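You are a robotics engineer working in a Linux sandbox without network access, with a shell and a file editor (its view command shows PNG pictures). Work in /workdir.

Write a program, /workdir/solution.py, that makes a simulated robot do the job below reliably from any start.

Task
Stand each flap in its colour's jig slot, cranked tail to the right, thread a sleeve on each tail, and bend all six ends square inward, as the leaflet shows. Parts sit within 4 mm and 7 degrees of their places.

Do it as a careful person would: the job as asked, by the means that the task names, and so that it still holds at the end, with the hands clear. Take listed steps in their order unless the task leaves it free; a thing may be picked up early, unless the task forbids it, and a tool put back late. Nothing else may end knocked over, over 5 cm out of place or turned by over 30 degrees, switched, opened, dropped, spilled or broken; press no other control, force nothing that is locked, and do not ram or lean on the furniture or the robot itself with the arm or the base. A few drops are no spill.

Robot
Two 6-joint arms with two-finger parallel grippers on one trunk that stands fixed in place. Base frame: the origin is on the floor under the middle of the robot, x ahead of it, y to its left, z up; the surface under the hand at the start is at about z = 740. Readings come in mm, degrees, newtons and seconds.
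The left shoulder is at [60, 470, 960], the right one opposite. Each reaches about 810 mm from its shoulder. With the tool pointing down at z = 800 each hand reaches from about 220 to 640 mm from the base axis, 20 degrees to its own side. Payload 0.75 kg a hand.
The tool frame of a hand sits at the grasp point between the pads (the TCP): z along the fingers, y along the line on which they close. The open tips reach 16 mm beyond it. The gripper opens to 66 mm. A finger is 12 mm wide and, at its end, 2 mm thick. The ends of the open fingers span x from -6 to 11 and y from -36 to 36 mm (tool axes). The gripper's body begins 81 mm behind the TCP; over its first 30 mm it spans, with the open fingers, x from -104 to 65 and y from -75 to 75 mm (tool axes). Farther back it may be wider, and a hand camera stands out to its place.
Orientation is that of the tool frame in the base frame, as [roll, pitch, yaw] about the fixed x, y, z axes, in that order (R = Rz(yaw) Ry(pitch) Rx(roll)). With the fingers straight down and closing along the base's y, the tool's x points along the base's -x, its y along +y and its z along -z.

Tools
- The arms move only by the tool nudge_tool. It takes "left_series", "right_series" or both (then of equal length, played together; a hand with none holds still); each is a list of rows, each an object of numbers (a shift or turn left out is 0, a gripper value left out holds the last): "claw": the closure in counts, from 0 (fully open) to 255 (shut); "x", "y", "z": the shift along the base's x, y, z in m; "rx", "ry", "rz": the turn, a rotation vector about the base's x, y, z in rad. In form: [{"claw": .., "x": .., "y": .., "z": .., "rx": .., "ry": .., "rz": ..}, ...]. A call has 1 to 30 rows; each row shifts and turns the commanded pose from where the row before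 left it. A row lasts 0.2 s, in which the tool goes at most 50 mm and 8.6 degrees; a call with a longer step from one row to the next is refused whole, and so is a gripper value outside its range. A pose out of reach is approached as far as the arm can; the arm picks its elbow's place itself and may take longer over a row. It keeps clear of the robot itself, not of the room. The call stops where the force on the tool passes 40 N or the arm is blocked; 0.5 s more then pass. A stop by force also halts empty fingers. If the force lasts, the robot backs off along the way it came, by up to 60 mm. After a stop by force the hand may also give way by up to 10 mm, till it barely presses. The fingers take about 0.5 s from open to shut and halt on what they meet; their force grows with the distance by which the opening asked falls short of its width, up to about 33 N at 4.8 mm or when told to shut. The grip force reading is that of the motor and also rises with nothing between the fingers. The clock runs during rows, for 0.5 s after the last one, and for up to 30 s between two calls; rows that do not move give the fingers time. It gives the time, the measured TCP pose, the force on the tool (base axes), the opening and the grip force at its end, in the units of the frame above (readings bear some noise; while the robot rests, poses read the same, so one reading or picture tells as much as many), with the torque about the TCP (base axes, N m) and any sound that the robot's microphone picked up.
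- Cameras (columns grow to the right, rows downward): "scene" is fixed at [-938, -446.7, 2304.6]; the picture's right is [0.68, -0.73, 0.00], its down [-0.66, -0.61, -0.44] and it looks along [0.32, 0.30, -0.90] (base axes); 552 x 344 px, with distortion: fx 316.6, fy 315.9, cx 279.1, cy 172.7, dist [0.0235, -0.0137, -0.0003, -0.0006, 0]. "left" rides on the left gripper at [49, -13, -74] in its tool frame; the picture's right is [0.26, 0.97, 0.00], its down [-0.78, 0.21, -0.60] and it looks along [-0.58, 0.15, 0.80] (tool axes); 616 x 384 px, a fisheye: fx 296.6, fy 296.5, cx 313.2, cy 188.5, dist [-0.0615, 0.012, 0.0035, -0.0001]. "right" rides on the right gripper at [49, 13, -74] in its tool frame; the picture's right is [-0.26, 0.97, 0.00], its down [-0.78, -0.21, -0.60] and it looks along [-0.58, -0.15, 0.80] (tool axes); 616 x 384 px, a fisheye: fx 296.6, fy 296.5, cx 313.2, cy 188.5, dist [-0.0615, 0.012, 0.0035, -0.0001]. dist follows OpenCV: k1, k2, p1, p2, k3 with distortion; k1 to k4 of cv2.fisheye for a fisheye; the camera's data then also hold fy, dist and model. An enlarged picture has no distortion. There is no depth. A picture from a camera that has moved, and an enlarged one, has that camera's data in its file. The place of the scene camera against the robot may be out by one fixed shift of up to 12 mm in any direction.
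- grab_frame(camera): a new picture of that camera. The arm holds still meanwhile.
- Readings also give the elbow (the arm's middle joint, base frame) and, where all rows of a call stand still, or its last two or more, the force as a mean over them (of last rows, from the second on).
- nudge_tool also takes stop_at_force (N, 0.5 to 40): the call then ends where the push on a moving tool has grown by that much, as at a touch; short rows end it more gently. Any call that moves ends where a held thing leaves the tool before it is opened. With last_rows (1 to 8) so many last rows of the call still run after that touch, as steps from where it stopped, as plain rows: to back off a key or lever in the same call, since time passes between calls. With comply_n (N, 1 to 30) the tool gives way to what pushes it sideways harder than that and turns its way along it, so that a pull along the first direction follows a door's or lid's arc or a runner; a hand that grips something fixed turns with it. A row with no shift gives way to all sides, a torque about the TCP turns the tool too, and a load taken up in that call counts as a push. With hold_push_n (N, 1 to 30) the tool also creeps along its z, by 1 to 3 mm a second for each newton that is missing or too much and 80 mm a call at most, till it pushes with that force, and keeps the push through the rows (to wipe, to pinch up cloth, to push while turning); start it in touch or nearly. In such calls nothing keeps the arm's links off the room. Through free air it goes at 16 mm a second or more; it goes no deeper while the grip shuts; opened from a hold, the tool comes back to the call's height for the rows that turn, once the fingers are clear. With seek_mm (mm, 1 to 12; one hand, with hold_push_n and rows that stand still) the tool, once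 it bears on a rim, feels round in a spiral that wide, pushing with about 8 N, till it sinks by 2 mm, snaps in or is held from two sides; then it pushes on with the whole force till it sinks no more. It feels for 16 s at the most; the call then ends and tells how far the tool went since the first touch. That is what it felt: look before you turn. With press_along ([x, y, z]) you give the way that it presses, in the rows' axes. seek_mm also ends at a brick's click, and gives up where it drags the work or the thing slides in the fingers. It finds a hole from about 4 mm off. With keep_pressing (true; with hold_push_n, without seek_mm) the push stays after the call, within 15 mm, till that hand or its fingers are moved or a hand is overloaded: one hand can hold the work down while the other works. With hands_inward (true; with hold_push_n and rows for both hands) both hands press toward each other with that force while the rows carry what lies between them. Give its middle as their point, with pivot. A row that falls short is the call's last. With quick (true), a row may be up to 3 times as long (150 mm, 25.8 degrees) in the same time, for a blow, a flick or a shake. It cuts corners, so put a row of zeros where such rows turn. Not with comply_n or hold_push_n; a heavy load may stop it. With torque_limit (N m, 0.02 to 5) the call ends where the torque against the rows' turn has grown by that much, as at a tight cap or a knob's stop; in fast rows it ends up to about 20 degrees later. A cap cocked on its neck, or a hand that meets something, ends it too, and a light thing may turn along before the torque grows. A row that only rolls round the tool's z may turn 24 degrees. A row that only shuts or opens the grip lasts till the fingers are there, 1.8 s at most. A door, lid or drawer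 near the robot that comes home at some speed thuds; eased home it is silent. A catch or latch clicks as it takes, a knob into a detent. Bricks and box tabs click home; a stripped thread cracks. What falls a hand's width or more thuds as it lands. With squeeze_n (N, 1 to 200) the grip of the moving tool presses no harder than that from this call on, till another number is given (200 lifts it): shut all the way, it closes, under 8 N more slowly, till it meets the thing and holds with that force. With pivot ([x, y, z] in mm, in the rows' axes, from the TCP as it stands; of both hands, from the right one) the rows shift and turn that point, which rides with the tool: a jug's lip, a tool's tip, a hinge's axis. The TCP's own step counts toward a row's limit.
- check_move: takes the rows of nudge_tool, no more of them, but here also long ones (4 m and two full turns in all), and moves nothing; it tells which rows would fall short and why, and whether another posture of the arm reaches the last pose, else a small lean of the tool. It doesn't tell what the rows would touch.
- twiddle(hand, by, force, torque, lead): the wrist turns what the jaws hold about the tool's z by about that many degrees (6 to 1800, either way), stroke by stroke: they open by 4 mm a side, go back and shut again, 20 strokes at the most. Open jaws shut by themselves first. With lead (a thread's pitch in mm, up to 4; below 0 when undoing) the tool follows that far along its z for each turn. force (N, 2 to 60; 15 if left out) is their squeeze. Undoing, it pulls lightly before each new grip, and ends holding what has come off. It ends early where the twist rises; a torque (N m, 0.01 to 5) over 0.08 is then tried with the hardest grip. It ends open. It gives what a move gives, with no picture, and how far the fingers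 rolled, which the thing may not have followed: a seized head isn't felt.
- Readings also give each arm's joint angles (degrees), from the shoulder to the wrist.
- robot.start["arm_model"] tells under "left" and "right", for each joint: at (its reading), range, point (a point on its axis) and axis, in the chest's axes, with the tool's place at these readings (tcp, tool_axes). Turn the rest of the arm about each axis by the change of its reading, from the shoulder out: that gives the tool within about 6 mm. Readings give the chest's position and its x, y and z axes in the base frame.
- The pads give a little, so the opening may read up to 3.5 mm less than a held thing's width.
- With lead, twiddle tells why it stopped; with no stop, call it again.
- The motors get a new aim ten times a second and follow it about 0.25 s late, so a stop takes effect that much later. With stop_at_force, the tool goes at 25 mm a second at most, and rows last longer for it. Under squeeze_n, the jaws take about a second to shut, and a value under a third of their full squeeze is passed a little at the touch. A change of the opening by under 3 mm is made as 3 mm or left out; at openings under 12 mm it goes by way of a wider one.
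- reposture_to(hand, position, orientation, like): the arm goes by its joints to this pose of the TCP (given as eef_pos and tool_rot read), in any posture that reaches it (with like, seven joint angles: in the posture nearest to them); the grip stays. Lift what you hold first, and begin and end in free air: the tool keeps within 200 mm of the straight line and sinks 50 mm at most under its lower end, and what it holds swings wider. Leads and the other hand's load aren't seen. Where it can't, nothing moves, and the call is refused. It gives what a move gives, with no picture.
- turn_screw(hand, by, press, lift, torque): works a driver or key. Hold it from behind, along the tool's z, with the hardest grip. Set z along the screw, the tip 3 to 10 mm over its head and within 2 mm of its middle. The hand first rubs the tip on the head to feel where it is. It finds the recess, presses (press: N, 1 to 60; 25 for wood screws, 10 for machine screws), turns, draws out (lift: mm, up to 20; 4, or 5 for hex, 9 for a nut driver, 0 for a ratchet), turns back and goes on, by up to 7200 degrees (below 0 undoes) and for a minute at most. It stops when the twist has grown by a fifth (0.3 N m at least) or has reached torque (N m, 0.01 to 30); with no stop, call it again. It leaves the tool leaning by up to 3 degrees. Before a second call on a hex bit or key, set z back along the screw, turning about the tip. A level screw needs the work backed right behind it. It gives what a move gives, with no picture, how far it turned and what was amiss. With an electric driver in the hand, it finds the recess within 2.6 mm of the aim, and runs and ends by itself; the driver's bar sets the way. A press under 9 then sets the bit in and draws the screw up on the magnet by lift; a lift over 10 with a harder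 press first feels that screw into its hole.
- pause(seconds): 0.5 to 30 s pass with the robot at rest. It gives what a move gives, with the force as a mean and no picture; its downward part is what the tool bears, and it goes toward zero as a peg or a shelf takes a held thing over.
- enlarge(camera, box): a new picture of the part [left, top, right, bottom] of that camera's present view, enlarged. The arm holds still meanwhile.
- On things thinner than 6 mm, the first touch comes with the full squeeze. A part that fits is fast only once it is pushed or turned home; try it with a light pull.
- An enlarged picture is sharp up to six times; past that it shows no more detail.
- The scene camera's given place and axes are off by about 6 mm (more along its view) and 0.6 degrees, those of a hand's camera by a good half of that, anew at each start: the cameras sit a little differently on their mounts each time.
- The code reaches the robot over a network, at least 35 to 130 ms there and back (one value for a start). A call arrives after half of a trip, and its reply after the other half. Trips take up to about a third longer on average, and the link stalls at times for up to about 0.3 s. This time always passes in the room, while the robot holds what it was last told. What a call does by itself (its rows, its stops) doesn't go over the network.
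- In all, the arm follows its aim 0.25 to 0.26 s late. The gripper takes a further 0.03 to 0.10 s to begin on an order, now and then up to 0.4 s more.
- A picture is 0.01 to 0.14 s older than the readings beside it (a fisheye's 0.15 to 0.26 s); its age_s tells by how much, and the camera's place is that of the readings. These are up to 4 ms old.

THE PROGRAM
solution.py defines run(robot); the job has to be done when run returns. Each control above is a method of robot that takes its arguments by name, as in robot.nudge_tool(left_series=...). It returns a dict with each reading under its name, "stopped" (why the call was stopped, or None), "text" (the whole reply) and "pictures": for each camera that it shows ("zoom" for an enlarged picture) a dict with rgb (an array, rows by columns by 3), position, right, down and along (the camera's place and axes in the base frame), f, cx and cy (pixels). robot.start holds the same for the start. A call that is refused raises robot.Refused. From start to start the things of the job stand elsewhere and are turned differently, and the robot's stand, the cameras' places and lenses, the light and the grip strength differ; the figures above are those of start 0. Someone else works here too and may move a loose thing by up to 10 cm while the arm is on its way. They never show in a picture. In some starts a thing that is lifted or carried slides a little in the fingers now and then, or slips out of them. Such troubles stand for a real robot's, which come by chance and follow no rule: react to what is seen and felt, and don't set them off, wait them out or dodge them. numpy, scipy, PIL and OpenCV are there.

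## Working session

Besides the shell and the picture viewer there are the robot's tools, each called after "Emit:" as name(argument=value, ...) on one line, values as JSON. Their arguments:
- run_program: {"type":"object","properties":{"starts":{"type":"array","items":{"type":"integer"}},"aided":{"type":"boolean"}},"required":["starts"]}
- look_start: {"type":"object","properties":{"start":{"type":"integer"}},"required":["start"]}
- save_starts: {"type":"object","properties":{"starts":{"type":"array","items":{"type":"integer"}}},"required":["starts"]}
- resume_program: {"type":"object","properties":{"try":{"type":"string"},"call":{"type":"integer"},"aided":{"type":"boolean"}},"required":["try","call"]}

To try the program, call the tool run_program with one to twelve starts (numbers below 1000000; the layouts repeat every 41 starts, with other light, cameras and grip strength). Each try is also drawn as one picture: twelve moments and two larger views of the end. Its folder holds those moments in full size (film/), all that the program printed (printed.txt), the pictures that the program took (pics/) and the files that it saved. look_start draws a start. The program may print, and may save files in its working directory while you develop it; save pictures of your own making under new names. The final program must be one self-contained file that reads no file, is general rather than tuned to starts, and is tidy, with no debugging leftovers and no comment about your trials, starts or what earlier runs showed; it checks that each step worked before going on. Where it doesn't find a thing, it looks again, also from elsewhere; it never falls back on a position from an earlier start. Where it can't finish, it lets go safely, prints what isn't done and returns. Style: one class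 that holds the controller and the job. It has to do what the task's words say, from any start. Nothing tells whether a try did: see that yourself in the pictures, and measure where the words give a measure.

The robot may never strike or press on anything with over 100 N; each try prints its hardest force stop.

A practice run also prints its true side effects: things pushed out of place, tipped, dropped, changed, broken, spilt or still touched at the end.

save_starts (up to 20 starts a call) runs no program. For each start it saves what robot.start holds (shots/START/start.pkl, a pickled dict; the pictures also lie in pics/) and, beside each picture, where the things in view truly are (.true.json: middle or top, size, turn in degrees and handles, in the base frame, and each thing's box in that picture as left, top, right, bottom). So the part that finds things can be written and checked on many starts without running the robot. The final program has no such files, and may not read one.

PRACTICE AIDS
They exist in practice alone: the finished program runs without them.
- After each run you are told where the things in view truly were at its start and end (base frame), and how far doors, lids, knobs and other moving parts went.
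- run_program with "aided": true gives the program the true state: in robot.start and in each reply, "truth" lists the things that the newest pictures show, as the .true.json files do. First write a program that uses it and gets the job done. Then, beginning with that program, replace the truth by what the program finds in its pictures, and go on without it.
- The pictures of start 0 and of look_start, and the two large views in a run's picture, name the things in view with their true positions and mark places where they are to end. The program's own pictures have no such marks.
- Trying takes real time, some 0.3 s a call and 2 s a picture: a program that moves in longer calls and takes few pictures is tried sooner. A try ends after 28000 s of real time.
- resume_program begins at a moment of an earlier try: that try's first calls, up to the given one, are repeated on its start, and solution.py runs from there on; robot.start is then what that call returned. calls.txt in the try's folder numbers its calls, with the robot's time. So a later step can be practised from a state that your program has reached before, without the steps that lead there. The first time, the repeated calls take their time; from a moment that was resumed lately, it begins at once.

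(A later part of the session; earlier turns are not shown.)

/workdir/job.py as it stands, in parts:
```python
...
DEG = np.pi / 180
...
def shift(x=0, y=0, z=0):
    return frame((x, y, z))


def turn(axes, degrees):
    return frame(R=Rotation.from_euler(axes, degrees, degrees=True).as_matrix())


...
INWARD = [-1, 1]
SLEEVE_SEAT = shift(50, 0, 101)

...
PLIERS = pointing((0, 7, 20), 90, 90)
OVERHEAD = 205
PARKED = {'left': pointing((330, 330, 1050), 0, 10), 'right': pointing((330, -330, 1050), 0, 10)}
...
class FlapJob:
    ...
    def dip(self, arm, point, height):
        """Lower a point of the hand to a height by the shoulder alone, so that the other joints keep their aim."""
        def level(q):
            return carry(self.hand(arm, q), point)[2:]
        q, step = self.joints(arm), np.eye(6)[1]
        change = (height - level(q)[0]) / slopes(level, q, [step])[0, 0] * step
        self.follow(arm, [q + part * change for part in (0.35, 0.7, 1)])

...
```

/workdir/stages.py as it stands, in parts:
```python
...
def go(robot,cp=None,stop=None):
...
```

```bash
cd /workdir && sed -n 760,1100p job.py; cat dev.py stages.py solution.py
```

```text
    # ------------------------------------------------------------ standing the flaps in their slots

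    def pick_flap(self, flap):
        """Take a flap out of its rack with the left hand; give its pose in the hand."""
        arm, middle = self.left, (0, 0, 70)
        self.grip(arm, 66)
        self.travel(arm, self.viewpoint(arm, carry(flap.pose, middle), -30, 35, 300))
        self.orient(arm, carry(flap.pose, middle), 130)
        found = self.see_flap(arm, flap, middle, 90, IN_RACK)
        need(found, 'a flap is not to be seen in its rack')
        self.grip(arm, 34)
        self.move(arm, flap.pose @ GRIPS['left'] @ shift(z=-80))
        self.orient(arm, flap.pose[:3, 3], 150)
        need(self.see_flap(arm, flap, middle, 120, found.cov + DRIFT), 'a flap is not where it was')
        self.move(arm, flap.pose @ GRIPS['left'], pace=15)
        need(self.grip(arm, 0) > 0.3, 'the left fingers missed a flap')
        hand = self.hand(arm)
        held = inv(hand) @ flap.pose
        self.move(arm, shift(z=45) @ hand, pace=12)
        self.move(arm, shift(-100, 0, 190) @ hand, self.from_base(HANDOVER) @ inv(held))
        flap.pose = self.hand(arm) @ held
        need(self.width(arm) > 0.3, 'a flap slipped out of the left fingers')

    def hand_over(self, flap):
        """Pass a flap from the left hand to the right one; give its pose in that hand."""
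        arm, middle = self.right, (0, 0, 75)
        self.grip(arm, 66)
        self.travel(arm, self.viewpoint(arm, carry(flap.pose, middle), 55, 50, 250))
        found = self.see_flap(arm, flap, middle, 115, about(GRIPS['left'][:3, 3], spread([4] * 3, 2 * DEG, 5 * DEG, 2 * DEG)))
        need(found, 'the flap in the left hand is not to be seen')
        self.grip(arm, 40)
        self.move(arm, flap.pose @ GRIPS['right'] @ shift(z=-70))
        found = self.see_flap(arm, flap, middle, 170, found.cov + 4 * DRIFT)
        need(found, 'the flap in the left hand is not to be seen')
        self.move(arm, flap.pose @ GRIPS['right'], pace=15)
        self.see_flap(arm, flap, (30, 0, 50), 190, found.cov + 2 * DRIFT)
        need(self.grip(arm, 0) > 0.3, 'the right fingers missed a flap')
        held = inv(self.hand(arm)) @ flap.pose
        self.grip(self.left, 40)
        self.move(self.left, self.hand(self.left) @ shift(z=-70), self.from_base(PARKED['left']))
        return held

    def see_held_flap(self, flap, held):
        """Find the jig and the flap in the right hand afresh; give the flap's pose in the hand."""
        arm = self.right
        need(self.width(arm) > 0.3, 'a flap slipped out of the right fingers')
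        flap.pose = self.hand(arm) @ held
        self.orient(arm, carry(flap.slot, (0, 0, SLOT_DEPTH)), 130)
        flap.pose = self.hand(arm) @ held
        cov = about(GRIPS['right'][:3, 3], spread(0.2, 0.7, 0.2, 1 * DEG, 0.2 * DEG, 1 * DEG))
        need(self.see_flap(arm, flap, (20, 0, 25), 130, cov), 'the flap in the right hand is not to be seen')
        return inv(self.hand(arm)) @ flap.pose

    def insert_flap(self, flap, held):
        arm, slot = self.right, flap.slot
        self.move(arm, shift(-70, 0, 170) @ slot @ inv(held), shift(z=60) @ slot @ inv(held))
        held = self.see_held_flap(flap, held)
        for _ in range(8):
            self.move(arm, shift(z=SLOT_DEPTH + 8) @ slot @ inv(held), pace=10)
            held = self.see_held_flap(flap, held)
            foot, mouth = held[:3, 3], carry(slot, (0, 0, SLOT_DEPTH - 0.5))
            self.take_aim(arm, foot, mouth)
            self.dip(arm, foot, mouth[2] - 6)
            held = self.see_held_flap(flap, held)
            if carry(inv(slot), flap.pose[:3, 3])[2] < SLOT_DEPTH - 3.5:
                break
        else:
            raise Trouble('a flap does not go into its slot')
        self.move(arm, shift(z=1) @ slot @ inv(held), pace=8)
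        self.grip(arm, 30)
        flap.pose = slot
        self.move(arm, self.hand(arm) @ shift(z=-70))

    def inspect_flap(self, flap):
        arm = self.right
        self.grip(arm, 66)
        self.move(arm, self.viewpoint(arm, carry(flap.pose, (0, 0, 80)), 30, 45, 280))
        self.orient(arm, carry(flap.slot, (0, 0, 20)), 130)
        need(self.see_flap(arm, flap, (0, 0, 80), 100, IN_SLOT), 'a flap is not to be seen in its slot')
        need(self.seated(flap), 'a flap does not sit in its slot')

    @staticmethod
    def seated(flap):
        error = unscrew(inv(flap.slot) @ flap.pose)
        return norm(error[:3]) < 4 and norm(error[3:]) < 6 * DEG

    def stand_flap(self, flap):
        self.pick_flap(flap)
        self.insert_flap(flap, self.hand_over(flap))
        self.inspect_flap(flap)

    # ------------------------------------------------------------ threading the sleeves

    def find_sleeve(self):
        """The pose of the free sleeve nearest to the jig."""
        arm = self.right
        self.grip(arm, 66)
        self.travel(arm, self.viewpoint(arm, STRIP, self.outward(arm, STRIP) + 30, 15, 290))
        self.orient(arm, STRIP, 150)
        pic, camera = self.picture_of(arm, STRIP, 100), self.camera(arm)
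        grid = np.arange(-110, 110.0)
        poses = likely_poses(pic, camera, lambda pose: sleeve_outline(carry(inv(pose), camera[:3, 3]))[::2],
                             [frame(STRIP) @ shift(z=SLEEVE_HALF)], grid, grid, 1, 6)
        fits = [self.fit_sleeve(arm, pic, pose, spread(1, 1, 2, [0.3 * DEG] * 3)) for pose in poses]
        found = [found.pose for found in fits if found.share > 0.55 and found.count > 80]
        need(found, 'no sleeve is to be seen')
        return max(found, key=lambda pose: pose[1, 3])

    def pick_sleeve(self):
        """Take a sleeve with the right hand; give its pose in the hand."""
        arm, sleeve = self.right, self.find_sleeve()
        grip = pointing((0, 0, 3.5), self.outward(arm, sleeve[:3, 3]) + 70, 30) @ shift(0.5, 0, 4)
        self.grip(arm, 30)
        for back, doubt in ((110, 4), (30, 1.5)):
            self.move(arm, frame(sleeve[:3, 3]) @ grip @ shift(z=-back))
            self.orient(arm, sleeve[:3, 3], 140)
            sleeve = self.see_sleeve(arm, frame(sleeve[:3, 3]), spread([doubt] * 3, [0.3 * DEG] * 3), 45)
            need(sleeve is not None, 'a sleeve is not where it was')
        self.move(arm, frame(sleeve[:3, 3]) @ grip, pace=10)
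        held = inv(self.hand(arm)) @ frame(sleeve[:3, 3])
        held[1, 3] = 0
        need(6 < self.grip(arm, 0) < 10, 'the fingers missed a sleeve')
        self.move(arm, shift(z=40) @ self.hand(arm))
        return self.see_held_sleeve(held)

    def see_held_sleeve(self, held):
        arm = self.right
        need(self.width(arm) > 6, 'a sleeve slipped out of the fingers')
        across = block_diag(held[:3, :3], held[:3, :3])
        cov = across.T @ spread(1.5, 0.3, 1.5, 1 * DEG, 4 * DEG, 1 * DEG) @ across
        sleeve = self.see_sleeve(arm, self.hand(arm) @ held, cov, 36, held=True)
        need(sleeve is not None, 'the sleeve in the hand is not to be seen')
        return inv(self.hand(arm)) @ sleeve

    def over_tail(self, flap, held, height):
        """The hand's pose at which a held sleeve is in line with a flap's tail, its foot at a height over the tip."""
        line_up = flap.pose @ end_pose(TAIL, flap.bends[TAIL]) @ shift(z=END_LENGTH + SLEEVE_HALF + height)
        along = (line_up @ inv(held))[:3, 2]
        heading = self.outward(self.right, line_up[:3, 3]) - np.arctan2(along[1], along[0]) / DEG
        return line_up @ turn('z', heading) @ inv(held)

    def see_tail(self, flap, half, cov):
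        """Find the jig and a flap afresh; give the tip of its tail."""
        self.orient(self.right, carry(flap.slot, (20, 0, SLOT_DEPTH)), 130)
        need(self.see_flap(self.right, flap, (35, 0, 115), half, cov), 'a tail is not to be seen')
        return carry(flap.pose @ end_pose(TAIL, flap.bends[TAIL]), (0, 0, END_LENGTH))

    def thread_sleeve(self, flap):
        arm, held = self.right, self.pick_sleeve()
        self.travel(arm, self.over_tail(flap, held, 25) @ shift(z=-60))
        self.see_tail(flap, 95, LEANING)
        held = self.see_held_sleeve(held)
        for attempt in range(10):
            self.move(arm, self.over_tail(flap, held, 7), pace=15)
            tip = self.see_tail(flap, 80, LEANING)
            held = self.see_held_sleeve(held)
            foot = carry(held, (0, 0, -SLEEVE_HALF))
            self.take_aim(arm, foot, tip)
            self.dip(arm, foot, tip[2] - 6)
            tip = self.see_tail(flap, 80, LEANING)
            held = self.see_held_sleeve(held)
            inside = carry(inv(self.hand(arm) @ held), tip)
            if inside[2] > 3 - SLEEVE_HALF and norm(inside[:2]) < 3:
                break
            self.move(arm, shift(z=tip[2] + 7 - carry(self.hand(arm), foot)[2]) @ self.hand(arm), pace=15)
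        else:
            raise Trouble('a sleeve does not go onto its tail')
        self.move(arm, self.over_tail(flap, held, -40), pace=10)
        self.grip(arm, 30)
        self.move(arm, shift(z=30) @ self.hand(arm) @ shift(z=-40))
        self.see_tail(flap, 90, LEANING)
        need(self.see_sleeve(arm, flap.pose @ SLEEVE_SEAT, spread(1, 1, 2, [5 * DEG] * 2, 0.1 * DEG), 36) is not None,
             'a sleeve is not on its tail')

    # ------------------------------------------------------------ bending the ends

    def pliers(self, flap, end, bend, back=0):
        """The hand's pose at which its fingers are round an end that is bent by an angle, or some way back."""
        return flap.pose @ end_pose(end, bend) @ PLIERS @ shift(z=-back)

    def bend_end(self, flap, end):
        arm = self.right
        doubt = np.where(np.arange(2) == end, 4, 1)
        back = next((b for b in (65, 50, 38) if self.joints_for(arm, self.pliers(flap, end, 0, b)) is not None), 30)
        for _ in range(5):
            self.grip(arm, 50)
            self.move(arm, self.pliers(flap, end, flap.bends[end], back))
            if flap.bends[end] > 45 * DEG:
                self.orient(arm, carry(flap.slot, (0, 0, SLOT_DEPTH)), 150)
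            need(self.see_flap(arm, flap, (0, 0, 115), 150, LEANING + about((0, 0, 120), 9 * DRIFT), doubt), 'an end is not to be seen')
            start = flap.bends[end]
            if abs(start - 90 * DEG) < 2.5 * DEG:
                return
            self.grip(arm, 20)
            self.move(arm, self.pliers(flap, end, start), pace=12)
            need(self.grip(arm, 0) > 0.3, 'the fingers missed an end')
            finish = (90 + 3 * np.sign(90 * DEG - start)) * DEG
            bends = np.linspace(start, finish, int(abs(finish - start) / (5 * DEG)) + 2)[1:]
            self.move(arm, *[self.pliers(flap, end, bend) for bend in bends])
            flap.bends[end] = 90 * DEG
            self.grip(arm, 12)
            self.move(arm, self.hand(arm) @ shift(z=-25), pace=12)
        raise Trouble('an end does not come square')

    def bend_all(self):
        arm = self.right
        self.move(arm, shift(z=270 - self.hand(arm)[2, 3]) @ self.hand(arm))
        stage = SLOTS[0] @ pointing((50, -65, 265), 90, 90)
        q = self.joints_for(arm, stage, np.radians([30, 0, 120, 0, -60, 0]))
        need(q is not None, 'the ends are out of reach')
        self.reposture(arm, q)
        for end in (TAIL, LEG):
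            for flap in self.flaps:
                self.bend_end(flap, end)
import sys,os,pickle,time,traceback,glob
sys.path.insert(0,'/workdir')
import job
from job import *
np.set_printoptions(precision=2,suppress=True,linewidth=200)
def overlay(pic,O,txt=''):
    im=np.ascontiguousarray(pic.rgb[:,:,::-1]).copy()
    im[pic.free<.5]=im[pic.free<.5]//2+np.array([50,0,0],np.uint8)
    if len(O):
      uv,n,h=drawn(pic,O)
      for s in(-1,1):
        for u,v in np.rint(uv+s*h[:,None]*n).astype(int):
            if 0<=u<im.shape[1]-1 and 0<=v<im.shape[0]-1: im[v:v+2,u:u+2]=(0,0,255)
    im=im[::-1,::-1].copy(); cv2.putText(im,txt,(4,18),0,.6,(0,255,255),2)
    return im
LOG=None
def log(*a):
    global LOG
    if LOG is None: LOG=open('log.txt','w')
    print(*a,file=LOG,flush=True)
_fit=job.fit
def fit(pic,model,cov,*a,**k):
    t=time.time(); r=_fit(pic,model,cov,*a,**k)
    who=sys._getframe(1).f_code.co_name; who2=sys._getframe(2).f_code.co_name
    sc=np.where(np.diag(cov)<.2**2,1/DEG,1); sc[:3]=1
    log(f'  fit p{pic.n} {who}<{who2} share {r.share:.2f} n {r.count} chi {r.x@inv(cov)@r.x:.0f} x',r.x*sc,'sd',np.sqrt(np.diag(r.cov))*sc,f'{time.time()-t:.1f}s')
    pic.k=getattr(pic,'k',-1)+1
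    os.makedirs('o',exist_ok=True); cv2.imwrite(f'o/{pic.n:03d}_{pic.k}.jpg',overlay(pic,r.outline,f'{pic.n} {who2} {r.share:.2f}'),[1,88])
    return r
job.fit=fit
def pose6(T): return np.r_[T[:3,3],Rotation.from_matrix(T[:3,:3]).as_euler('xyz',degrees=True)]
class Dev(FlapJob):
    calls=0; npic=0
    def call(s,tool,**a):
        r=super().call(tool,**a); s.calls+=1
        if r.get('stopped'): log('STOPPED',s.calls,r['text'][:600])
        return r
    def picture(s,arm,ray,half):
        p=super().picture(arm,ray,half); p.n=s.npic; s.npic+=1
        os.makedirs('p',exist_ok=True)
        pickle.dump(dict(rgb=p.rgb,f=p.f,centre=p.centre,free=p.free.astype(bool),hand=s.hand(arm),mount=arm.mount,arm=arm.name,q=s.joints(arm),width=s.width(arm),flaps=[(f.pose,f.bends.copy()) for f in s.flaps],call=s.calls),open(f'p/{p.n:03d}.pkl','wb'))
        return p
    def landed(s,arm,q,way):
        now=s.joints(arm); e=s.hand(arm,now)[:3,3]-s.hand(arm,q)[:3,3]
        log(f'move c{s.calls} t{s.reading["t"]:.0f}',arm.name,sys._getframe(3).f_code.co_name,'at',s.hand(arm)[:3,3].round(1),'err',e.round(1),'q',(now/DEG).round(0),'dq',(now-q)/DEG,'F',s.reading[arm.name+'_wrist_force'],'w',s.width(arm))
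        with open('moves.pkl','ab') as f: pickle.dump((arm.name,q,now,way,s.loads(arm,q),arm.bias.copy(),SAG,FRICTION),f)
        super().landed(arm,q,way)
    def grip(s,arm,width,**k):
        w=super().grip(arm,width,**k); log(f'grip c{s.calls}',arm.name,width,'->',w,s.reading[arm.name+'_finger_force'],s.reading[arm.name+'_wrist_force']); return w
    def dip(s,arm,point,height):
        a=carry(s.hand(arm),point); tg=s.target; q=s.swing(arm,point,tg); n=s.joints(arm); n[1]=q[1]; m0=carry(s.hand(arm,n),point)-tg
        super().dip(arm,point,height)
        q=s.swing(arm,point,tg); n=s.joints(arm); n[1]=q[1]; m1=carry(s.hand(arm,n),point)-tg
        log('DIP from',(a-tg).round(2),'aimed',m0.round(2),'after',m1.round(2),'depth',(carry(s.hand(arm),point)-tg)[2].round(2))
    def take_aim(s,arm,point,target):
        s.target=target; super().take_aim(arm,point,target)
    def colour(s,*a):
        c=super().colour(*a); log('colour',c); return c
    def report(s):
        log('work',pose6(s.work_frame()))
        for a in(s.left,s.right):
            e=s.state[a.errors].reshape(4,6); log(a.name,'off',e[0]/DEG,'give',e[1]/DEG,'fixed',e[2,:3],e[2,3:]/DEG,'mount',a.mount[:3,3],'bias',a.bias.ravel()/DEG)
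    def save(s,tag):
        d={k:v for k,v in s.__dict__.items() if k!='robot'}
        pickle.dump(d,open(f'cp_{tag}.pkl','wb')); log('CHECKPOINT',tag,'call',s.calls); print('checkpoint',tag,s.calls)
    @classmethod
    def load(c,robot,f):
        s=c.__new__(c); s.__dict__.update(pickle.load(open(f,'rb'))); s.robot=robot; return s
from dev import *
def go(robot,cp=None,stop=None):
    stages=[('prep',lambda j:j.prepare())]+[(f'stood{i}',lambda j,i=i:j.stand_flap(j.flaps[i])) for i in range(3)]+[(f'sleeved{i}',lambda j,i=i:j.thread_sleeve(j.flaps[i])) for i in range(3)]+[('bent',lambda j:j.bend_all())]
    j=Dev(robot) if cp is None else Dev.load(robot,glob.glob(f'/workdir/runs/{cp[0]}_*/cp_{cp[1]}.pkl')[0])
    if cp: stages=stages[[n for n,_ in stages].index(cp[1])+1:]
    try:
        for n,f in stages:
            f(j); log([(pose6(inv(f.slot)@f.pose).round(1),(f.bends/DEG).round(1)) for f in j.flaps]); j.save(n)
            if n==stop: break
    except Exception as e:
        log(traceback.format_exc()); print('FAILED',n,e)
    j.report()
import sys; sys.path.insert(0,'/workdir')
from stages import go
def run(robot): go(robot,('020','stood1'))
```

```bash
cd /workdir && python mv.py 020 021 2>&1 | tail -30; cat mv.py; ls runs | tail -30; cat ov.py off.py
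```

```text
172
left 0 26 sag,fr,fr*load,const [0.   0.26 0.   0.03] res 0.16 was 0.18 load 0.0 0.0
left 1 30 sag,fr,fr*load,const [ 0.18 -0.1   0.13 -0.13] res 0.17 was 0.28 load 2.98 7.89
left 2 30 sag,fr,fr*load,const [0.09 0.35 0.03 0.52] res 0.26 was 0.28 load 2.53 4.04
left 3 30 sag,fr,fr*load,const [ 0.28  0.18  0.04 -0.11] res 0.21 was 0.23 load -0.43 0.46
left 4 30 sag,fr,fr*load,const [ 0.27  0.34 -0.6  -0.1 ] res 0.21 was 0.23 load -0.34 0.41
left 5 30 sag,fr,fr*load,const [0.08 0.23 0.09 0.15] res 0.30 was 0.33 load -0.0 0.0
right 0 104 sag,fr,fr*load,const [0.   0.31 0.   0.01] res 0.23 was 0.24 load 0.0 0.0
right 1 116 sag,fr,fr*load,const [0.13 0.08 0.1  0.11] res 0.25 was 0.28 load 1.7 7.59
right 2 109 sag,fr,fr*load,const [0.12 0.4  0.01 0.06] res 0.29 was 0.32 load 0.11 4.29
right 3 130 sag,fr,fr*load,const [ 0.42  0.17 -0.06 -0.1 ] res 0.25 was 0.24 load -0.47 0.41
right 4 120 sag,fr,fr*load,const [ 0.2   0.17 -0.24  0.03] res 0.31 was 0.30 load -0.43 0.75
right 5 108 sag,fr,fr*load,const [-1.31  0.19  2.6   0.1 ] res 0.29 was 0.31 load -0.07 0.07
import pickle,glob,sys,numpy as np
np.set_printoptions(precision=2,suppress=True,linewidth=200)
D=[]
for pat in sys.argv[1:]:
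  for f in sorted(glob.glob(f'runs/{pat}*/moves.pkl')):
    with open(f,'rb') as h:
        try:
            while 1: D.append((f,)+pickle.load(h))
        except EOFError: pass
print(len(D))
for name in('left','right'):
  for j in range(6):
    A=[];y=[];e=[]
    for f,n,q,now,way,load,bias,SAG,FR in D:
        if n!=name or way[j]==0: continue
        aim=q-SAG*load-bias.mean(0)+way*(FR+(bias[0]-bias[1])/2)
        A.append([load[j],-way[j],-way[j]*abs(load[j]),1]); y.append(np.degrees(now-aim)[j]); e.append(np.degrees(now-q)[j])
    A=np.array(A);y=np.array(y); x=np.linalg.solve(A.T@A+.05*np.eye(4),A.T@y)
    print(name,j,len(y),'sag,fr,fr*load,const',x,'res %.2f'%np.std(y-A@x),'was %.2f'%np.sqrt(np.mean(np.square(e))),'load',A[:,0].min().round(2),A[:,0].max().round(2))
002_start1
004_start0
005_start0
006_start0
007_start0
008_start0
008_start4
009_start0
009_start4
010_start0
010_start3
011_start0
012_start0
013_start0
014_start0
015_start0
016_start0
017_start0
018_start0
019_start0
020_start0
021_start0
import sys,glob,cv2,numpy as np
# ov.py run cols scale [numbers or ranges]
run=glob.glob(f'runs/{sys.argv[1]}*')[0]; cols=int(sys.argv[2]); sc=float(sys.argv[3]); fs=[]
for a in sys.argv[4:] or ['0-999']:
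    if a[0] in'rg':
        import pickle
        lo,hi=(a[1:].split('-')*2)[:2]
        for n in range(int(lo),int(hi)+1):
            im=pickle.load(open(f'{run}/p/{n:03d}.pkl','rb'))['rgb'][::-1,::-1,::-1].copy()
            if a[0]=='g': im=(255*(im/255.)**.6).astype(np.uint8)
            cv2.putText(im,str(n),(4,18),0,.6,(0,255,255),2); fs.append(im)
        continue
    lo,hi=(a.split('-')*2)[:2]
    fs+=[cv2.imread(f) for f in sorted(glob.glob(run+'/o/*.jpg')) if int(lo)<=int(f.split('/')[-1][:3])<=int(hi)]
ims=[cv2.resize(f,None,fx=sc,fy=sc,interpolation=cv2.INTER_AREA if sc<1 else cv2.INTER_CUBIC) for f in fs]
ims+=[ims[0]*0]*(-len(ims)%cols)
cv2.imwrite('v.png',np.vstack([np.hstack(ims[i:i+cols]) for i in range(0,len(ims),cols)]))
from dev import *
import dev,glob
fit=dev._fit
def loadp(run,n):
    d=pickle.load(open(glob.glob(f'runs/{run}*')[0]+f'/p/{n:03d}.pkl','rb')); p=SimpleNamespace(**d); p.free=p.free.astype(np.float32); p.tones=tones(p.rgb); p.C=p.hand@p.mount; p.n=n; return p
```

```bash
cd /workdir && ls runs/021_start0 | head -30; cat shots/0/pics/*scene*.true.json 2>/dev/null | head -120; ls shots | head -50
```

```text
calls.txt
cp_bent.pkl
cp_sleeved0.pkl
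cp_sleeved1.pkl
cp_sleeved2.pkl
cp_stood2.pkl
film
film.png
log.txt
moves.pkl
o
p
pics
printed.txt
solution.py
{"time_s": 0.0, "things": [{"name": "green leaf flap", "centre": [435.0, 88.0, 820.0], "size": [93.0, 2.0, 125.0], "yaw": 0.0, "tilt": 3, "foot_top_z": [758.0, 883.0], "box": [360, 65, 373, 86]}, {"name": "barrel sleeve", "centre": [430.0, -510.0, 775.0], "size": [9.0, 9.0, 15.0], "yaw": -90.0, "tilt": 0, "foot_top_z": [768.0, 783.0]}, {"name": "white leaf flap", "centre": [435.0, 23.0, 820.0], "size": [93.0, 2.0, 125.0], "yaw": 0.0, "tilt": 3, "foot_top_z": [758.0, 883.0], "box": [369, 70, 382, 91]}, {"name": "barrel sleeve", "centre": [430.0, -570.0, 775.0], "size": [9.0, 9.0, 15.0], "yaw": -90.0, "tilt": 0, "foot_top_z": [768.0, 783.0]}, {"name": "black leaf flap", "centre": [435.0, 153.0, 820.0], "size": [93.0, 2.0, 125.0], "yaw": 0.0, "tilt": 3, "foot_top_z": [758.0, 883.0], "box": [352, 59, 365, 79]}, {"name": "barrel sleeve", "centre": [430.0, -630.0, 775.0], "size": [9.0, 9.0, 15.0], "yaw": -90.0, "tilt": 0, "foot_top_z": [768.0, 783.0]}, {"name": "black flap leg end", "centre": [390.0, 155.0, 880.0], "moves": "turns", "axis": [0.0, 1.0, -0.05], "pivot": [390.0, 155.0, 864.0], "now": -0.0, "shut_open": [-110.0, 110.0]}, {"name": "green flap leg end", "centre": [390.0, 90.0, 880.0], "moves": "turns", "axis": [0.0, 1.0, -0.05], "pivot": [390.0, 90.0, 864.0], "now": -0.0, "shut_open": [-110.0, 110.0]}, {"name": "white flap leg end", "centre": [390.0, 25.0, 880.0], "moves": "turns", "axis": [0.0, 1.0, -0.05], "pivot": [390.0, 25.0, 864.0], "now": 0.0, "shut_open": [-110.0, 110.0]}, {"name": "flap jig", "centre": [460.0, -240.0, 781.0], "size": [390.0, 90.0, 46.0], "yaw": -90.0, "tilt": 0, "foot_top_z": [758.0, 804.0], "box": [380, 86, 436, 129]}, {"name": "flap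 work board", "centre": [430.0, -240.0, 760.0], "size": [880.0, 320.0, 40.0], "yaw": -90.0, "tilt": 0, "foot_top_z": [740.0, 780.0], "box": [334, 60, 490, 176]}]}0
1
10
11
12
13
14
15
16
17
18
19
2
20
21
22
23
24
25
26
27
28
29
3
30
31
32
33
34
35
36
37
38
39
4
5
6
7
8
9
```

```bash
cd /workdir && cp job.py old/job_b.py && python - <<'E'
s=open('job.py').read()
s=s.replace("SLEEVE_SEAT = shift(50, 0, 101)","SLEEVE_SEAT = shift(50, 0, 99.3) @ turn('y', 8)")
s=s.replace("self.dip(arm, foot, mouth[2] - 6)","self.dip(arm, foot, mouth[2] - 8)")
s=s.replace("self.dip(arm, foot, tip[2] - 6)","self.dip(arm, foot, tip[2] - 7)")
s=s.replace("finish = (90 + 3 * np.sign(90 * DEG - start)) * DEG","finish = (90 + OVERBEND[end] * np.sign(90 * DEG - start)) * DEG")
s=s.replace("OVERHEAD = 205","OVERBEND = [5, 4]\nOVERHEAD = 205")
s=s.replace("found.share > 0.55 and found.count > 80","found.share > 0.47 and found.count > 80")
open('job.py','w').write(s)
E
cat > solution.py <<'E'
import sys; sys.path.insert(0,'/workdir')
from stages import go
def run(robot): go(robot)
E
```

```text
(no output)
```

Emit:
run_program(starts=[34,35,11,4])

```text
start 34: the program ran to its end; ended at 153 s after 100 calls; force stops 0; side effects: fl white is still touched; picture: runs/022_start34/film.png
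truly, at the start (base frame, mm): green leaf flap middle [435.0, -12.0, 820.0], turned 0.0 degrees; barrel sleeve middle [430.0, -610.0, 775.0], turned -90.0 degrees; white leaf flap middle [435.0, -77.0, 820.0], turned 0.0 degrees; barrel sleeve middle [430.0, -670.0, 775.0], turned -90.0 degrees; black leaf flap middle [435.0, 53.0, 820.0], turned 0.0 degrees; barrel sleeve middle [430.0, -730.0, 775.0], turned -90.0 degrees; black flap leg end middle [390.0, 55.0, 880.0], turned to -0.0 degrees (shut -110.0, open 110.0); green flap leg end middle [390.0, -10.0, 880.0], turned to -0.0 degrees (shut -110.0, open 110.0); black flap tail end middle [480.0, 56.0, 898.0], turned to 0.0 degrees (shut -110.0, open 110.0); green flap tail end middle [480.0, -9.0, 898.0], turned to 0.0 degrees (shut -110.0, open 110.0); white flap leg end middle [390.0, -75.0, 880.0], turned to 0.0 degrees (shut -110.0, open 110.0); flap jig middle [460.0, -340.0, 781.0], turned -90.0 degrees; flap work board middle [430.0, -340.0, 760.0], turned -90.0 degrees; flap batch leaflet middle [739.0, -382.0, 873.0], turned -82.0 degrees
truly, at the end (base frame, mm): green leaf flap middle [462.0, -215.0, 836.0], turned -90.0 degrees; white leaf flap middle [398.0, -4.0, 981.0], turned -91.0 degrees; black leaf flap middle [435.0, 53.0, 820.0], turned 0.0 degrees; white flap leg end middle [399.0, 4.0, 1056.0], turned to 0.0 degrees (shut -110.0, open 110.0); white flap tail end middle [398.0, -83.0, 1025.0], turned to -0.0 degrees (shut -110.0, open 110.0); black flap leg end middle [390.0, 55.0, 880.0], turned to -0.0 degrees (shut -110.0, open 110.0); black flap tail end middle [480.0, 56.0, 898.0], turned to 0.0 degrees (shut -110.0, open 110.0); green flap leg end middle [466.0, -170.0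, 896.0], turned to 0.0 degrees (shut -110.0, open 110.0); flap jig middle [460.0, -340.0, 781.0], turned -90.0 degrees; flap work board middle [430.0, -340.0, 760.0], turned -90.0 degrees
truly, parts that move: black flap leg end turns from -110 (shut) to 110 (open) degrees: -0 at the start, -0 to -0 on the way, -0 at the end; green flap leg end turns from -110 (shut) to 110 (open) degrees: -0 at the start, -0 to -0 on the way, 0 at the end; black flap tail end turns from -110 (shut) to 110 (open) degrees: 0 at the start, 0 to 0 on the way, 0 at the end; green flap tail end turns from -110 (shut) to 110 (open) degrees: 0 at the start, 0 to 0 on the way, -0 at the end; white flap leg end turns from -110 (shut) to 110 (open) degrees: 0 at the start, 0 to 0 on the way, 0 at the end; white flap tail end turns from -110 (shut) to 110 (open) degrees: -0 at the start, -0 to -0 on the way, -0 at the end
checkpoint prep 41
checkpoint stood0 85
FAILED stood1 the flap in the left hand is not to be seen

start 35: the program ran to its end; ended at 461 s after 334 calls; force stops 0; side effects: none; picture: runs/022_start35/film.png
truly, at the start (base frame, mm): green leaf flap middle [535.0, 188.0, 820.0], turned 0.0 degrees; white leaf flap middle [535.0, 123.0, 820.0], turned 0.0 degrees; black leaf flap middle [535.0, 253.0, 820.0], turned 0.0 degrees; barrel sleeve middle [530.0, -530.0, 775.0], turned -90.0 degrees; black flap tail end middle [580.0, 256.0, 898.0], turned to 0.0 degrees (shut -110.0, open 110.0); flap work board middle [530.0, -140.0, 760.0], turned -90.0 degrees; flap jig middle [560.0, -140.0, 781.0], turned -90.0 degrees
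truly, at the end (base frame, mm): green leaf flap middle [558.0, -15.0, 836.0], turned -90.0 degrees; barrel sleeve middle [556.0, -60.0, 872.0], turned -130.0 degrees; white leaf flap middle [562.0, -145.0, 836.0], turned -90.0 degrees; barrel sleeve middle [564.0, -190.0, 872.0], turned -131.0 degrees; black leaf flap middle [559.0, -275.0, 836.0], turned -90.0 degrees; barrel sleeve middle [559.0, -320.0, 872.0], turned -137.0 degrees; green flap leg end middle [555.0, 30.0, 896.0], turned to -0.0 degrees (shut -110.0, open 110.0); green flap tail end middle [555.0, -44.0, 898.0], turned to 89.0 degrees (shut -110.0, open 110.0); white flap leg end middle [565.0, -100.0, 896.0], turned to -0.0 degrees (shut -110.0, open 110.0); white flap tail end middle [566.0, -174.0, 898.0], turned to 88.0 degrees (shut -110.0, open 110.0); flap jig middle [560.0, -140.0, 781.0], turned -90.0 degrees; flap work board middle [530.0, -140.0, 760.0], turned -90.0 degrees; black flap leg end middle [559.0, -230.0, 896.0], turned to -0.0 degrees (shut -110.0, open 110.0); black flap tail end middle [559.0, -304.0, 898.0], turned to 89.1 degrees (shut -110.0, open 110.0); flap batch leaflet middle [814.0, -158.0, 873.0], turned -92.0 degrees
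truly, parts that move: black flap tail end turns from -110 (shut) to 110 (open) degrees: 0 at the start, 0 to 89.1 on the way, 89.1 at the end; white flap leg end turns from -110 (shut) to 110 (open) degrees: 0 at the start, 0 to 0 on the way, -0 at the end; black flap leg end turns from -110 (shut) to 110 (open) degrees: -0 at the start, -0 to -0 on the way, -0 at the end; green flap leg end turns from -110 (shut) to 110 (open) degrees: -0 at the start, -0 to -0 on the way, -0 at the end; green flap tail end turns from -110 (shut) to 110 (open) degrees: 0 at the start, 0 to 89 on the way, 89 at the end; white flap tail end turns from -110 (shut) to 110 (open) degrees: -0 at the start, -0 to 88 on the way, 88 at the end
checkpoint prep 41
checkpoint stood0 84
checkpoint stood1 128
checkpoint stood2 170
checkpoint sleeved0 207
checkpoint sleeved1 243
checkpoint sleeved2 278
FAILED bent a place is out of the right arm's reach

start 11: the program ran to its end; ended at 579 s after 393 calls; force stops 0; side effects: none; picture: runs/022_start11/film.png
truly, at the start (base frame, mm): green leaf flap middle [485.0, 188.0, 820.0], turned 0.0 degrees; barrel sleeve middle [480.0, -410.0, 775.0], turned -90.0 degrees; white leaf flap middle [485.0, 123.0, 820.0], turned 0.0 degrees; barrel sleeve middle [480.0, -470.0, 775.0], turned -90.0 degrees; black leaf flap middle [485.0, 253.0, 820.0], turned 0.0 degrees; barrel sleeve middle [480.0, -530.0, 775.0], turned -90.0 degrees; green flap leg end middle [440.0, 190.0, 880.0], turned to -0.0 degrees (shut -110.0, open 110.0); black flap leg end middle [440.0, 255.0, 880.0], turned to -0.0 degrees (shut -110.0, open 110.0); flap jig middle [510.0, -140.0, 781.0], turned -90.0 degrees; flap work board middle [480.0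, -140.0, 760.0], turned -90.0 degrees; white flap tail end middle [530.0, 126.0, 898.0], turned to -0.0 degrees (shut -110.0, open 110.0)
truly, at the end (base frame, mm): green leaf flap middle [508.0, -15.0, 836.0], turned -90.0 degrees; white leaf flap middle [508.0, -145.0, 836.0], turned -90.0 degrees; barrel sleeve middle [506.0, -189.0, 872.0], turned -125.0 degrees; black leaf flap middle [509.0, -278.0, 837.0], turned -89.0 degrees; barrel sleeve middle [509.0, -325.0, 869.0], turned -135.0 degrees; black flap leg end middle [508.0, -252.0, 883.0], turned to 88.1 degrees (shut -110.0, open 110.0); black flap tail end middle [509.0, -311.0, 897.0], turned to 88.3 degrees (shut -110.0, open 110.0); white flap tail end middle [505.0, -174.0, 898.0], turned to 89.8 degrees (shut -110.0, open 110.0); white flap leg end middle [505.0, -116.0, 881.0], turned to 87.5 degrees (shut -110.0, open 110.0); flap jig middle [510.0, -140.0, 781.0], turned -90.0 degrees; flap work board middle [480.0, -140.0, 760.0], turned -90.0 degrees; flap batch leaflet middle [833.0, -125.0, 873.0], turned -72.0 degrees
truly, parts that move: green flap leg end turns from -110 (shut) to 110 (open) degrees: -0 at the start, -0 to 87.2 on the way, 87.2 at the end; black flap leg end turns from -110 (shut) to 110 (open) degrees: -0 at the start, -0 to 88.1 on the way, 88.1 at the end; white flap tail end turns from -110 (shut) to 110 (open) degrees: -0 at the start, -0 to 89.8 on the way, 89.8 at the end; black flap tail end turns from -110 (shut) to 110 (open) degrees: 0 at the start, 0 to 88.3 on the way, 88.3 at the end; white flap leg end turns from -110 (shut) to 110 (open) degrees: 0 at the start, 0 to 87.5 on the way, 87.5 at the end; green flap tail end turns from -110 (shut) to 110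 (open) degrees: 0 at the start, 0 to 88.7 on the way, 88.7 at the end
checkpoint prep 41
checkpoint stood0 89
checkpoint stood1 137
checkpoint stood2 181
checkpoint sleeved0 217
checkpoint sleeved1 251
checkpoint sleeved2 298
checkpoint bent 393

start 4: the program ran to its end; ended at 596 s after 391 calls; force stops 0; side effects: none; picture: runs/022_start4/film.png
truly, at the start (base frame, mm): green leaf flap middle [435.0, 38.0, 820.0], turned 0.0 degrees; barrel sleeve middle [430.0, -560.0, 775.0], turned -90.0 degrees; white leaf flap middle [435.0, -27.0, 820.0], turned 0.0 degrees; barrel sleeve middle [430.0, -620.0, 775.0], turned -90.0 degrees; black leaf flap middle [435.0, 103.0, 820.0], turned 0.0 degrees; barrel sleeve middle [430.0, -680.0, 775.0], turned -90.0 degrees; black flap leg end middle [390.0, 105.0, 880.0], turned to -0.0 degrees (shut -110.0, open 110.0); black flap tail end middle [480.0, 106.0, 898.0], turned to 0.0 degrees (shut -110.0, open 110.0); green flap leg end middle [390.0, 40.0, 880.0], turned to -0.0 degrees (shut -110.0, open 110.0); white flap leg end middle [390.0, -25.0, 880.0], turned to 0.0 degrees (shut -110.0, open 110.0); flap jig middle [460.0, -290.0, 781.0], turned -90.0 degrees; flap work board middle [430.0, -290.0, 760.0], turned -90.0 degrees
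truly, at the end (base frame, mm): green leaf flap middle [458.0, -164.0, 836.0], turned -90.0 degrees; white leaf flap middle [461.0, -295.0, 836.0], turned -90.0 degrees; barrel sleeve middle [463.0, -340.0, 872.0], turned -121.0 degrees; black leaf flap middle [458.0, -424.0, 836.0], turned -90.0 degrees; barrel sleeve middle [456.0, -469.0, 872.0], turned -133.0 degrees; black flap leg end middle [456.0, -395.0, 879.0], turned to 91.9 degrees (shut -110.0, open 110.0); black flap tail end middle [455.0, -453.0, 898.0], turned to 89.1 degrees (shut -110.0, open 110.0); white flap tail end middle [463.0, -324.0, 898.0], turned to 89.1 degrees (shut -110.0, open 110.0); white flap leg end middle [462.0, -266.0, 880.0], turned to 90.5 degrees (shut -110.0, open 110.0); flap jig middle [460.0, -290.0, 781.0], turned -90.0 degrees; flap work board middle [430.0, -290.0, 760.0], turned -90.0 degrees; green flap leg end middle [457.0, -135.0, 880.0], turned to 90.4 degrees (shut -110.0, open 110.0); flap batch leaflet middle [757.0, -211.0, 873.0], turned -100.0 degrees
truly, parts that move: black flap leg end turns from -110 (shut) to 110 (open) degrees: -0 at the start, -0 to 91.9 on the way, 91.9 at the end; black flap tail end turns from -110 (shut) to 110 (open) degrees: 0 at the start, 0 to 89.1 on the way, 89.1 at the end; green flap leg end turns from -110 (shut) to 110 (open) degrees: -0 at the start, -0 to 90.4 on the way, 90.4 at the end; white flap leg end turns from -110 (shut) to 110 (open) degrees: 0 at the start, 0 to 92.9 on the way, 90.5 at the end; white flap tail end turns from -110 (shut) to 110 (open) degrees: -0 at the start, -0 to 89.1 on the way, 89.1 at the end; green flap tail end turns from -110 (shut) to 110 (open) degrees: 0 at the start, 0 to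 87 on the way, 87 at the end
checkpoint prep 41
checkpoint stood0 90
checkpoint stood1 131
checkpoint stood2 177
checkpoint sleeved0 220
checkpoint sleeved1 256
checkpoint sleeved2 299
FAILED bent a place is out of the right arm's reach
```

```bash
cd /workdir && tail -32 runs/022_start34/log.txt | cut -c1-260; echo ------; grep -v "fit_sleeve" runs/022_start35/log.txt | tail -28 | cut -c1-220; echo -----;  grep -v "fit_sleeve" runs/022_start4/log.txt | tail -28 | cut -c1-220
```

```text
  fit p35 see_flap<pick_flap share 0.86 n 175 chi 1 x [ 0.87 -0.45 -0.02 -0.43 -0.62 -0.1   0.07 -0.03] sd [0.64 0.36 0.44 0.13 0.22 0.12 0.48 0.44] 0.1s
grip c90 left 34 -> 33.5 0.1 [0.3, -1.7, -0.2]
move c91 t136 left pick_flap at [-112.   265.2   94.7] err [-0.7  1.2  3. ] q [ 76.  50.  58. -48.  65.  96.] dq [ 0.02 -0.71  0.79 -0.05 -0.21  0.26] F [-1.0, 3.4, 0.5] w 33.5
  fit p36 fit_furniture<orient share 0.85 n 531 chi 0 x [-0.21 -0.17  0.49  0.08 -0.02  0.03] sd [0.28 0.29 0.17 0.08 0.07 0.04] 0.1s
  fit p37 see_flap<pick_flap share 0.88 n 160 chi 2 x [-0.34  0.72 -0.22  0.21  0.02 -0.16 -0.    0.01] sd [0.64 0.13 0.28 0.08 0.33 0.07 0.5  0.5 ] 0.0s
move c94 t139 left pick_flap at [-54.7 260.6  37.9] err [-0.2 -1.4  2.2] q [ 70.  60.  49. -48.  60.  93.] dq [ 0.03 -0.09 -0.28  0.19  0.04 -0.07] F [-0.8, 2.7, -0.4] w 33.5
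grip c95 left 0 -> 0.6 32.7 [0.5, -2.7, 0.8]
move c96 t142 left pick_flap at [-54.8 261.8  76.3] err [-0.5  0.8 -6.7] q [ 70.  57.  47. -46.  64.  89.] dq [ 0.04  0.79 -0.34 -0.    0.24  0.24] F [3.4, -8.8, -0.3] w 0.6
move c97 t149 left pick_flap at [-63.3 364.6 227.6] err [-0.5  0.5 -2.5] q [ 41.  20.  83.  43.  53. -67.] dq [-0.07  0.23  0.04  0.1   0.25 -0.03] F [-0.4, -0.1, -1.2] w 0.6
grip c98 right 66 -> 65.7 0.1 [-0.9, 0.7, -0.7]
move c99 t153 right travel at [-128.7  222.   334.6] err [-2.7  0.4 -4. ] q [ 49. -14. 107.   9.  38.  -5.] dq [ 0.21 -0.03  0.59  0.32 -0.16 -0.29] F [-1.6, -1.7, -2.4] w 65.7
  fit p38 see_flap<hand_over share 0.31 n 227 chi 2 x [-3.55  0.99  3.21  0.16  0.86 -0.97 -0.    0.01] sd [1.18 0.57 0.55 0.46 0.97 0.39 0.5  0.5 ] 0.1s
Traceback (most recent call last):
  File "/workdir/stages.py", line 8, in go
    f(j); log([(pose6(inv(f.slot)@f.pose).round(1),(f.bends/DEG).round(1)) for f in j.flaps]); j.save(n)
    ~^^^
  File "/workdir/stages.py", line 3, in <lambda>
    stages=[('prep',lambda j:j.prepare())]+[(f'stood{i}',lambda j,i=i:j.stand_flap(j.flaps[i])) for i in range(3)]+[(f'sleeved{i}',lambda j,i=i:j.thread_sleeve(j.flaps[i])) for i in range(3)]+[('bent',lambda j:j.bend_all())]
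                                                                      ~~~~~~~~~~~~^^^^^^^^^^^^
  File "/workdir/job.py", line 849, in stand_flap
    self.insert_flap(flap, self.hand_over(flap))
                           ~~~~~~~~~~~~~~^^^^^^
  File "/workdir/job.py", line 790, in hand_over
    need(found, 'the flap in the left hand is not to be seen')
    ~~~~^^^^^^^^^^^^^^^^^^^^^^^^^^^^^^^^^^^^^^^^^^^^^^^^^^^^^^
  File "/workdir/job.py", line 369, in need
    raise Trouble(trouble)
job.Trouble: the flap in the left hand is not to be seen

work [ 463.48 -338.78  769.78    0.06    0.      0.29]
left off [-0.1   0.23 -0.26 -0.67  0.58 -0.83] give [ 0.   -0.   -0.03 -0.23  0.01  0.  ] fixed [-0.31 -0.7   0.41] [-0.24 -0.01  0.03] mount [ 42.92 -14.16 -90.73] bias [-0.04  0.09 -0.18  0.18  0.02 -0.21  0.03 -0.2  -0.11  0.19  0.08  0.1 ]
right off [ 0.8   0.28 -0.1  -1.53 -0.96 -4.41] give [ 0.   -0.04 -0.02  0.28 -0.08  0.01] fixed [ 0.02  0.21 -0.23] [-0.04 -0.09 -0.11] mount [ 45.55  15.44 -83.71] bias [-0.05 -0.14 -0.07 -0.01 -0.05 -0.   -0.01 -0.07 -0.13 -0.3   0.15 -0.03]
------
grip c327 right 50 -> 49.8 0.1 [1.4, 0.7, -0.7]
move c328 t454 right bend_end at [ -51.2 -161.   133.6] err [-0.2  0.3  2.7] q [ 37.  27. 133.  37. -71. -98.] dq [-0.05 -0.46  0.16 -0.22  0.11  0.05] F [0.1, 0.3, 0.5] w 49.8
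  fit p130 fit_furniture<orient share 0.85 n 600 chi 1 x [ 0.16  0.5   0.27  0.12 -0.15 -0.01] sd [0.49 0.4  0.33 0.08 0.13 0.08] 0.0s
  fit p131 see_flap<bend_end share 0.85 n 112 chi 4 x [-1.18 -1.05  0.08  2.83  0.11 -0.41 -1.6  -0.39] sd [0.35 1.29 0.17 0.71 0.18 0.45 0.64 0.77] 0.0s
grip c331 right 50 -> 49.8 0.1 [-2.1, -1.5, 1.2]
move c332 t460 right bend_end at [-62.1 168.6 126.4] err [ 0.5 -0.9 -1.1] q [ 66.  60.  62.  73. -70. -50.] dq [-0.12 -0.14  0.45 -0.18  0.19  0.35] F [-0.3, -0.2, -0.8] w 49.8
  fit p132 see_flap<bend_end share 0.81 n 149 chi 1 x [-1.38 -0.22 -0.19  0.52  0.31 -0.64  0.62  0.29] sd [0.26 0.9  0.08 0.38 0.14 0.8  0.58 0.62] 0.0s
grip c334 right 20 -> 19.8 0.1 [-0.2, -1.9, 0.5]
Traceback (most recent call last):
  File "/workdir/stages.py", line 8, in go
    f(j); log([(pose6(inv(f.slot)@f.pose).round(1),(f.bends/DEG).round(1)) for f in j.flaps]); j.save(n)
    ~^^^
  File "/workdir/stages.py", line 3, in <lambda>
    stages=[('prep',lambda j:j.prepare())]+[(f'stood{i}',lambda j,i=i:j.stand_flap(j.flaps[i])) for i in range(3)]+[(f'sleeved{i}',lambda j,i=i:j.thread_sleeve(j.flaps[i])) for i in range(3)]+[('bent',lambda j:j.bend_all
                                                                                                                                                                                                                  ~~~~~~~~~~
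  File "/workdir/job.py", line 974, in bend_all
    self.bend_end(flap, end)
    ~~~~~~~~~~~~~^^^^^^^^^^^
  File "/workdir/job.py", line 955, in bend_end
    self.move(arm, self.pliers(flap, end, start), pace=12)
    ~~~~~~~~~^^^^^^^^^^^^^^^^^^^^^^^^^^^^^^^^^^^^^^^^^^^^^
  File "/workdir/job.py", line 534, in move
    raise Trouble(f'a place is out of the {arm.name} arm\'s reach')
job.Trouble: a place is out of the right arm's reach

work [ 558.25 -135.89  769.1     0.02    0.07    0.36]
left off [-0.95 -0.23  0.05  1.22  2.15  2.64] give [ 0.    0.01 -0.02  0.37  0.1   0.01] fixed [ 0.04 -0.42  0.29] [ 0.14 -0.32 -0.06] mount [ 42.61 -13.47 -91.46] bias [-0.09 -0.03 -0.07  0.11  0.05  0.07  0.15 -0.2  -
right off [ 0.1   0.22 -0.25  0.89  0.04 -4.26] give [ 0.   -0.   -0.    0.13 -0.02  0.09] fixed [ 0.56  0.55 -0.45] [ 0.22 -0.29 -0.11] mount [ 41.42  11.7  -84.34] bias [-0.07  0.11 -0.33 -0.28  0.22  0.05 -0.01 -0.37 
-----
  fit p138 see_flap<bend_end share 0.83 n 155 chi 2 x [ 2.09 -0.36  0.41  0.47 -0.11 -0.47  0.48  0.43] sd [0.25 0.8  0.08 0.4  0.14 0.53 0.59 0.61] 0.0s
grip c384 right 20 -> 19.5 0.2 [-0.5, -1.1, 3.0]
move c385 t580 right bend_end at [  3.7 -92.4 130.9] err [-0.  -2.5  0.5] q [ 26.  28. 149.  28. -91.   0.] dq [-0.16  0.09  0.04  0.33 -0.35 -0.02] F [-0.2, -0.8, 2.4] w 19.5
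grip c386 right 0 -> 0.5 33.2 [-0.1, 0.3, 0.4]
move c388 t591 right bend_end at [   5.9 -109.8  111.1] err [1.8 0.1 2.1] q [ 21.  36. 149.  22. -98.  97.] dq [-0.14  0.02 -0.37 -0.11 -0.32 -0.49] F [0.9, -1.3, 1.9] w 0.5
grip c389 right 12 -> 11.5 0.0 [1.4, 1.1, 0.6]
move c390 t595 right bend_end at [ -19.1 -110.8  105.8] err [ 0.  -1.5 -3.7] q [  24.   38.  152.   26. -102.   99.] dq [ 0.02  0.55 -0.17  0.43  0.17  0.04] F [0.0, -1.0, -2.0] w 11.5
grip c391 right 50 -> 49.5 0.0 [-0.7, 0.9, -1.2]
Traceback (most recent call last):
  File "/workdir/stages.py", line 8, in go
    f(j); log([(pose6(inv(f.slot)@f.pose).round(1),(f.bends/DEG).round(1)) for f in j.flaps]); j.save(n)
    ~^^^
  File "/workdir/stages.py", line 3, in <lambda>
    stages=[('prep',lambda j:j.prepare())]+[(f'stood{i}',lambda j,i=i:j.stand_flap(j.flaps[i])) for i in range(3)]+[(f'sleeved{i}',lambda j,i=i:j.thread_sleeve(j.flaps[i])) for i in range(3)]+[('bent',lambda j:j.bend_all
                                                                                                                                                                                                                  ~~~~~~~~~~
  File "/workdir/job.py", line 974, in bend_all
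    self.bend_end(flap, end)
    ~~~~~~~~~~~~~^^^^^^^^^^^
  File "/workdir/job.py", line 947, in bend_end
    self.move(arm, self.pliers(flap, end, flap.bends[end], back))
    ~~~~~~~~~^^^^^^^^^^^^^^^^^^^^^^^^^^^^^^^^^^^^^^^^^^^^^^^^^^^^
  File "/workdir/job.py", line 534, in move
    raise Trouble(f'a place is out of the {arm.name} arm\'s reach')
job.Trouble: a place is out of the right arm's reach

work [ 457.72 -296.73  768.85   -0.03    0.25   -0.99]
left off [ 1.22  0.78 -0.29 -1.62 -1.81 -1.91] give [ 0.    0.01 -0.09 -0.54 -0.27  0.01] fixed [-0.4  -0.6   0.62] [-0.14 -0.06  0.05] mount [ 42.45 -13.1  -85.14] bias [-0.03 -0.08  0.02  0.05 -0.12  0.02  0.01 -0.2  -
right off [-0.96 -0.01  0.09 -0.06  1.17 -1.45] give [ 0.    0.01  0.02 -0.08  0.07 -0.32] fixed [ 0.37  0.66 -1.36] [-0.07 -0.29 -0.05] mount [ 45.32  14.84 -87.9 ] bias [-0.05  0.4  -0.3  -0.1  -0.32  0.19  0.08  0.04 
```

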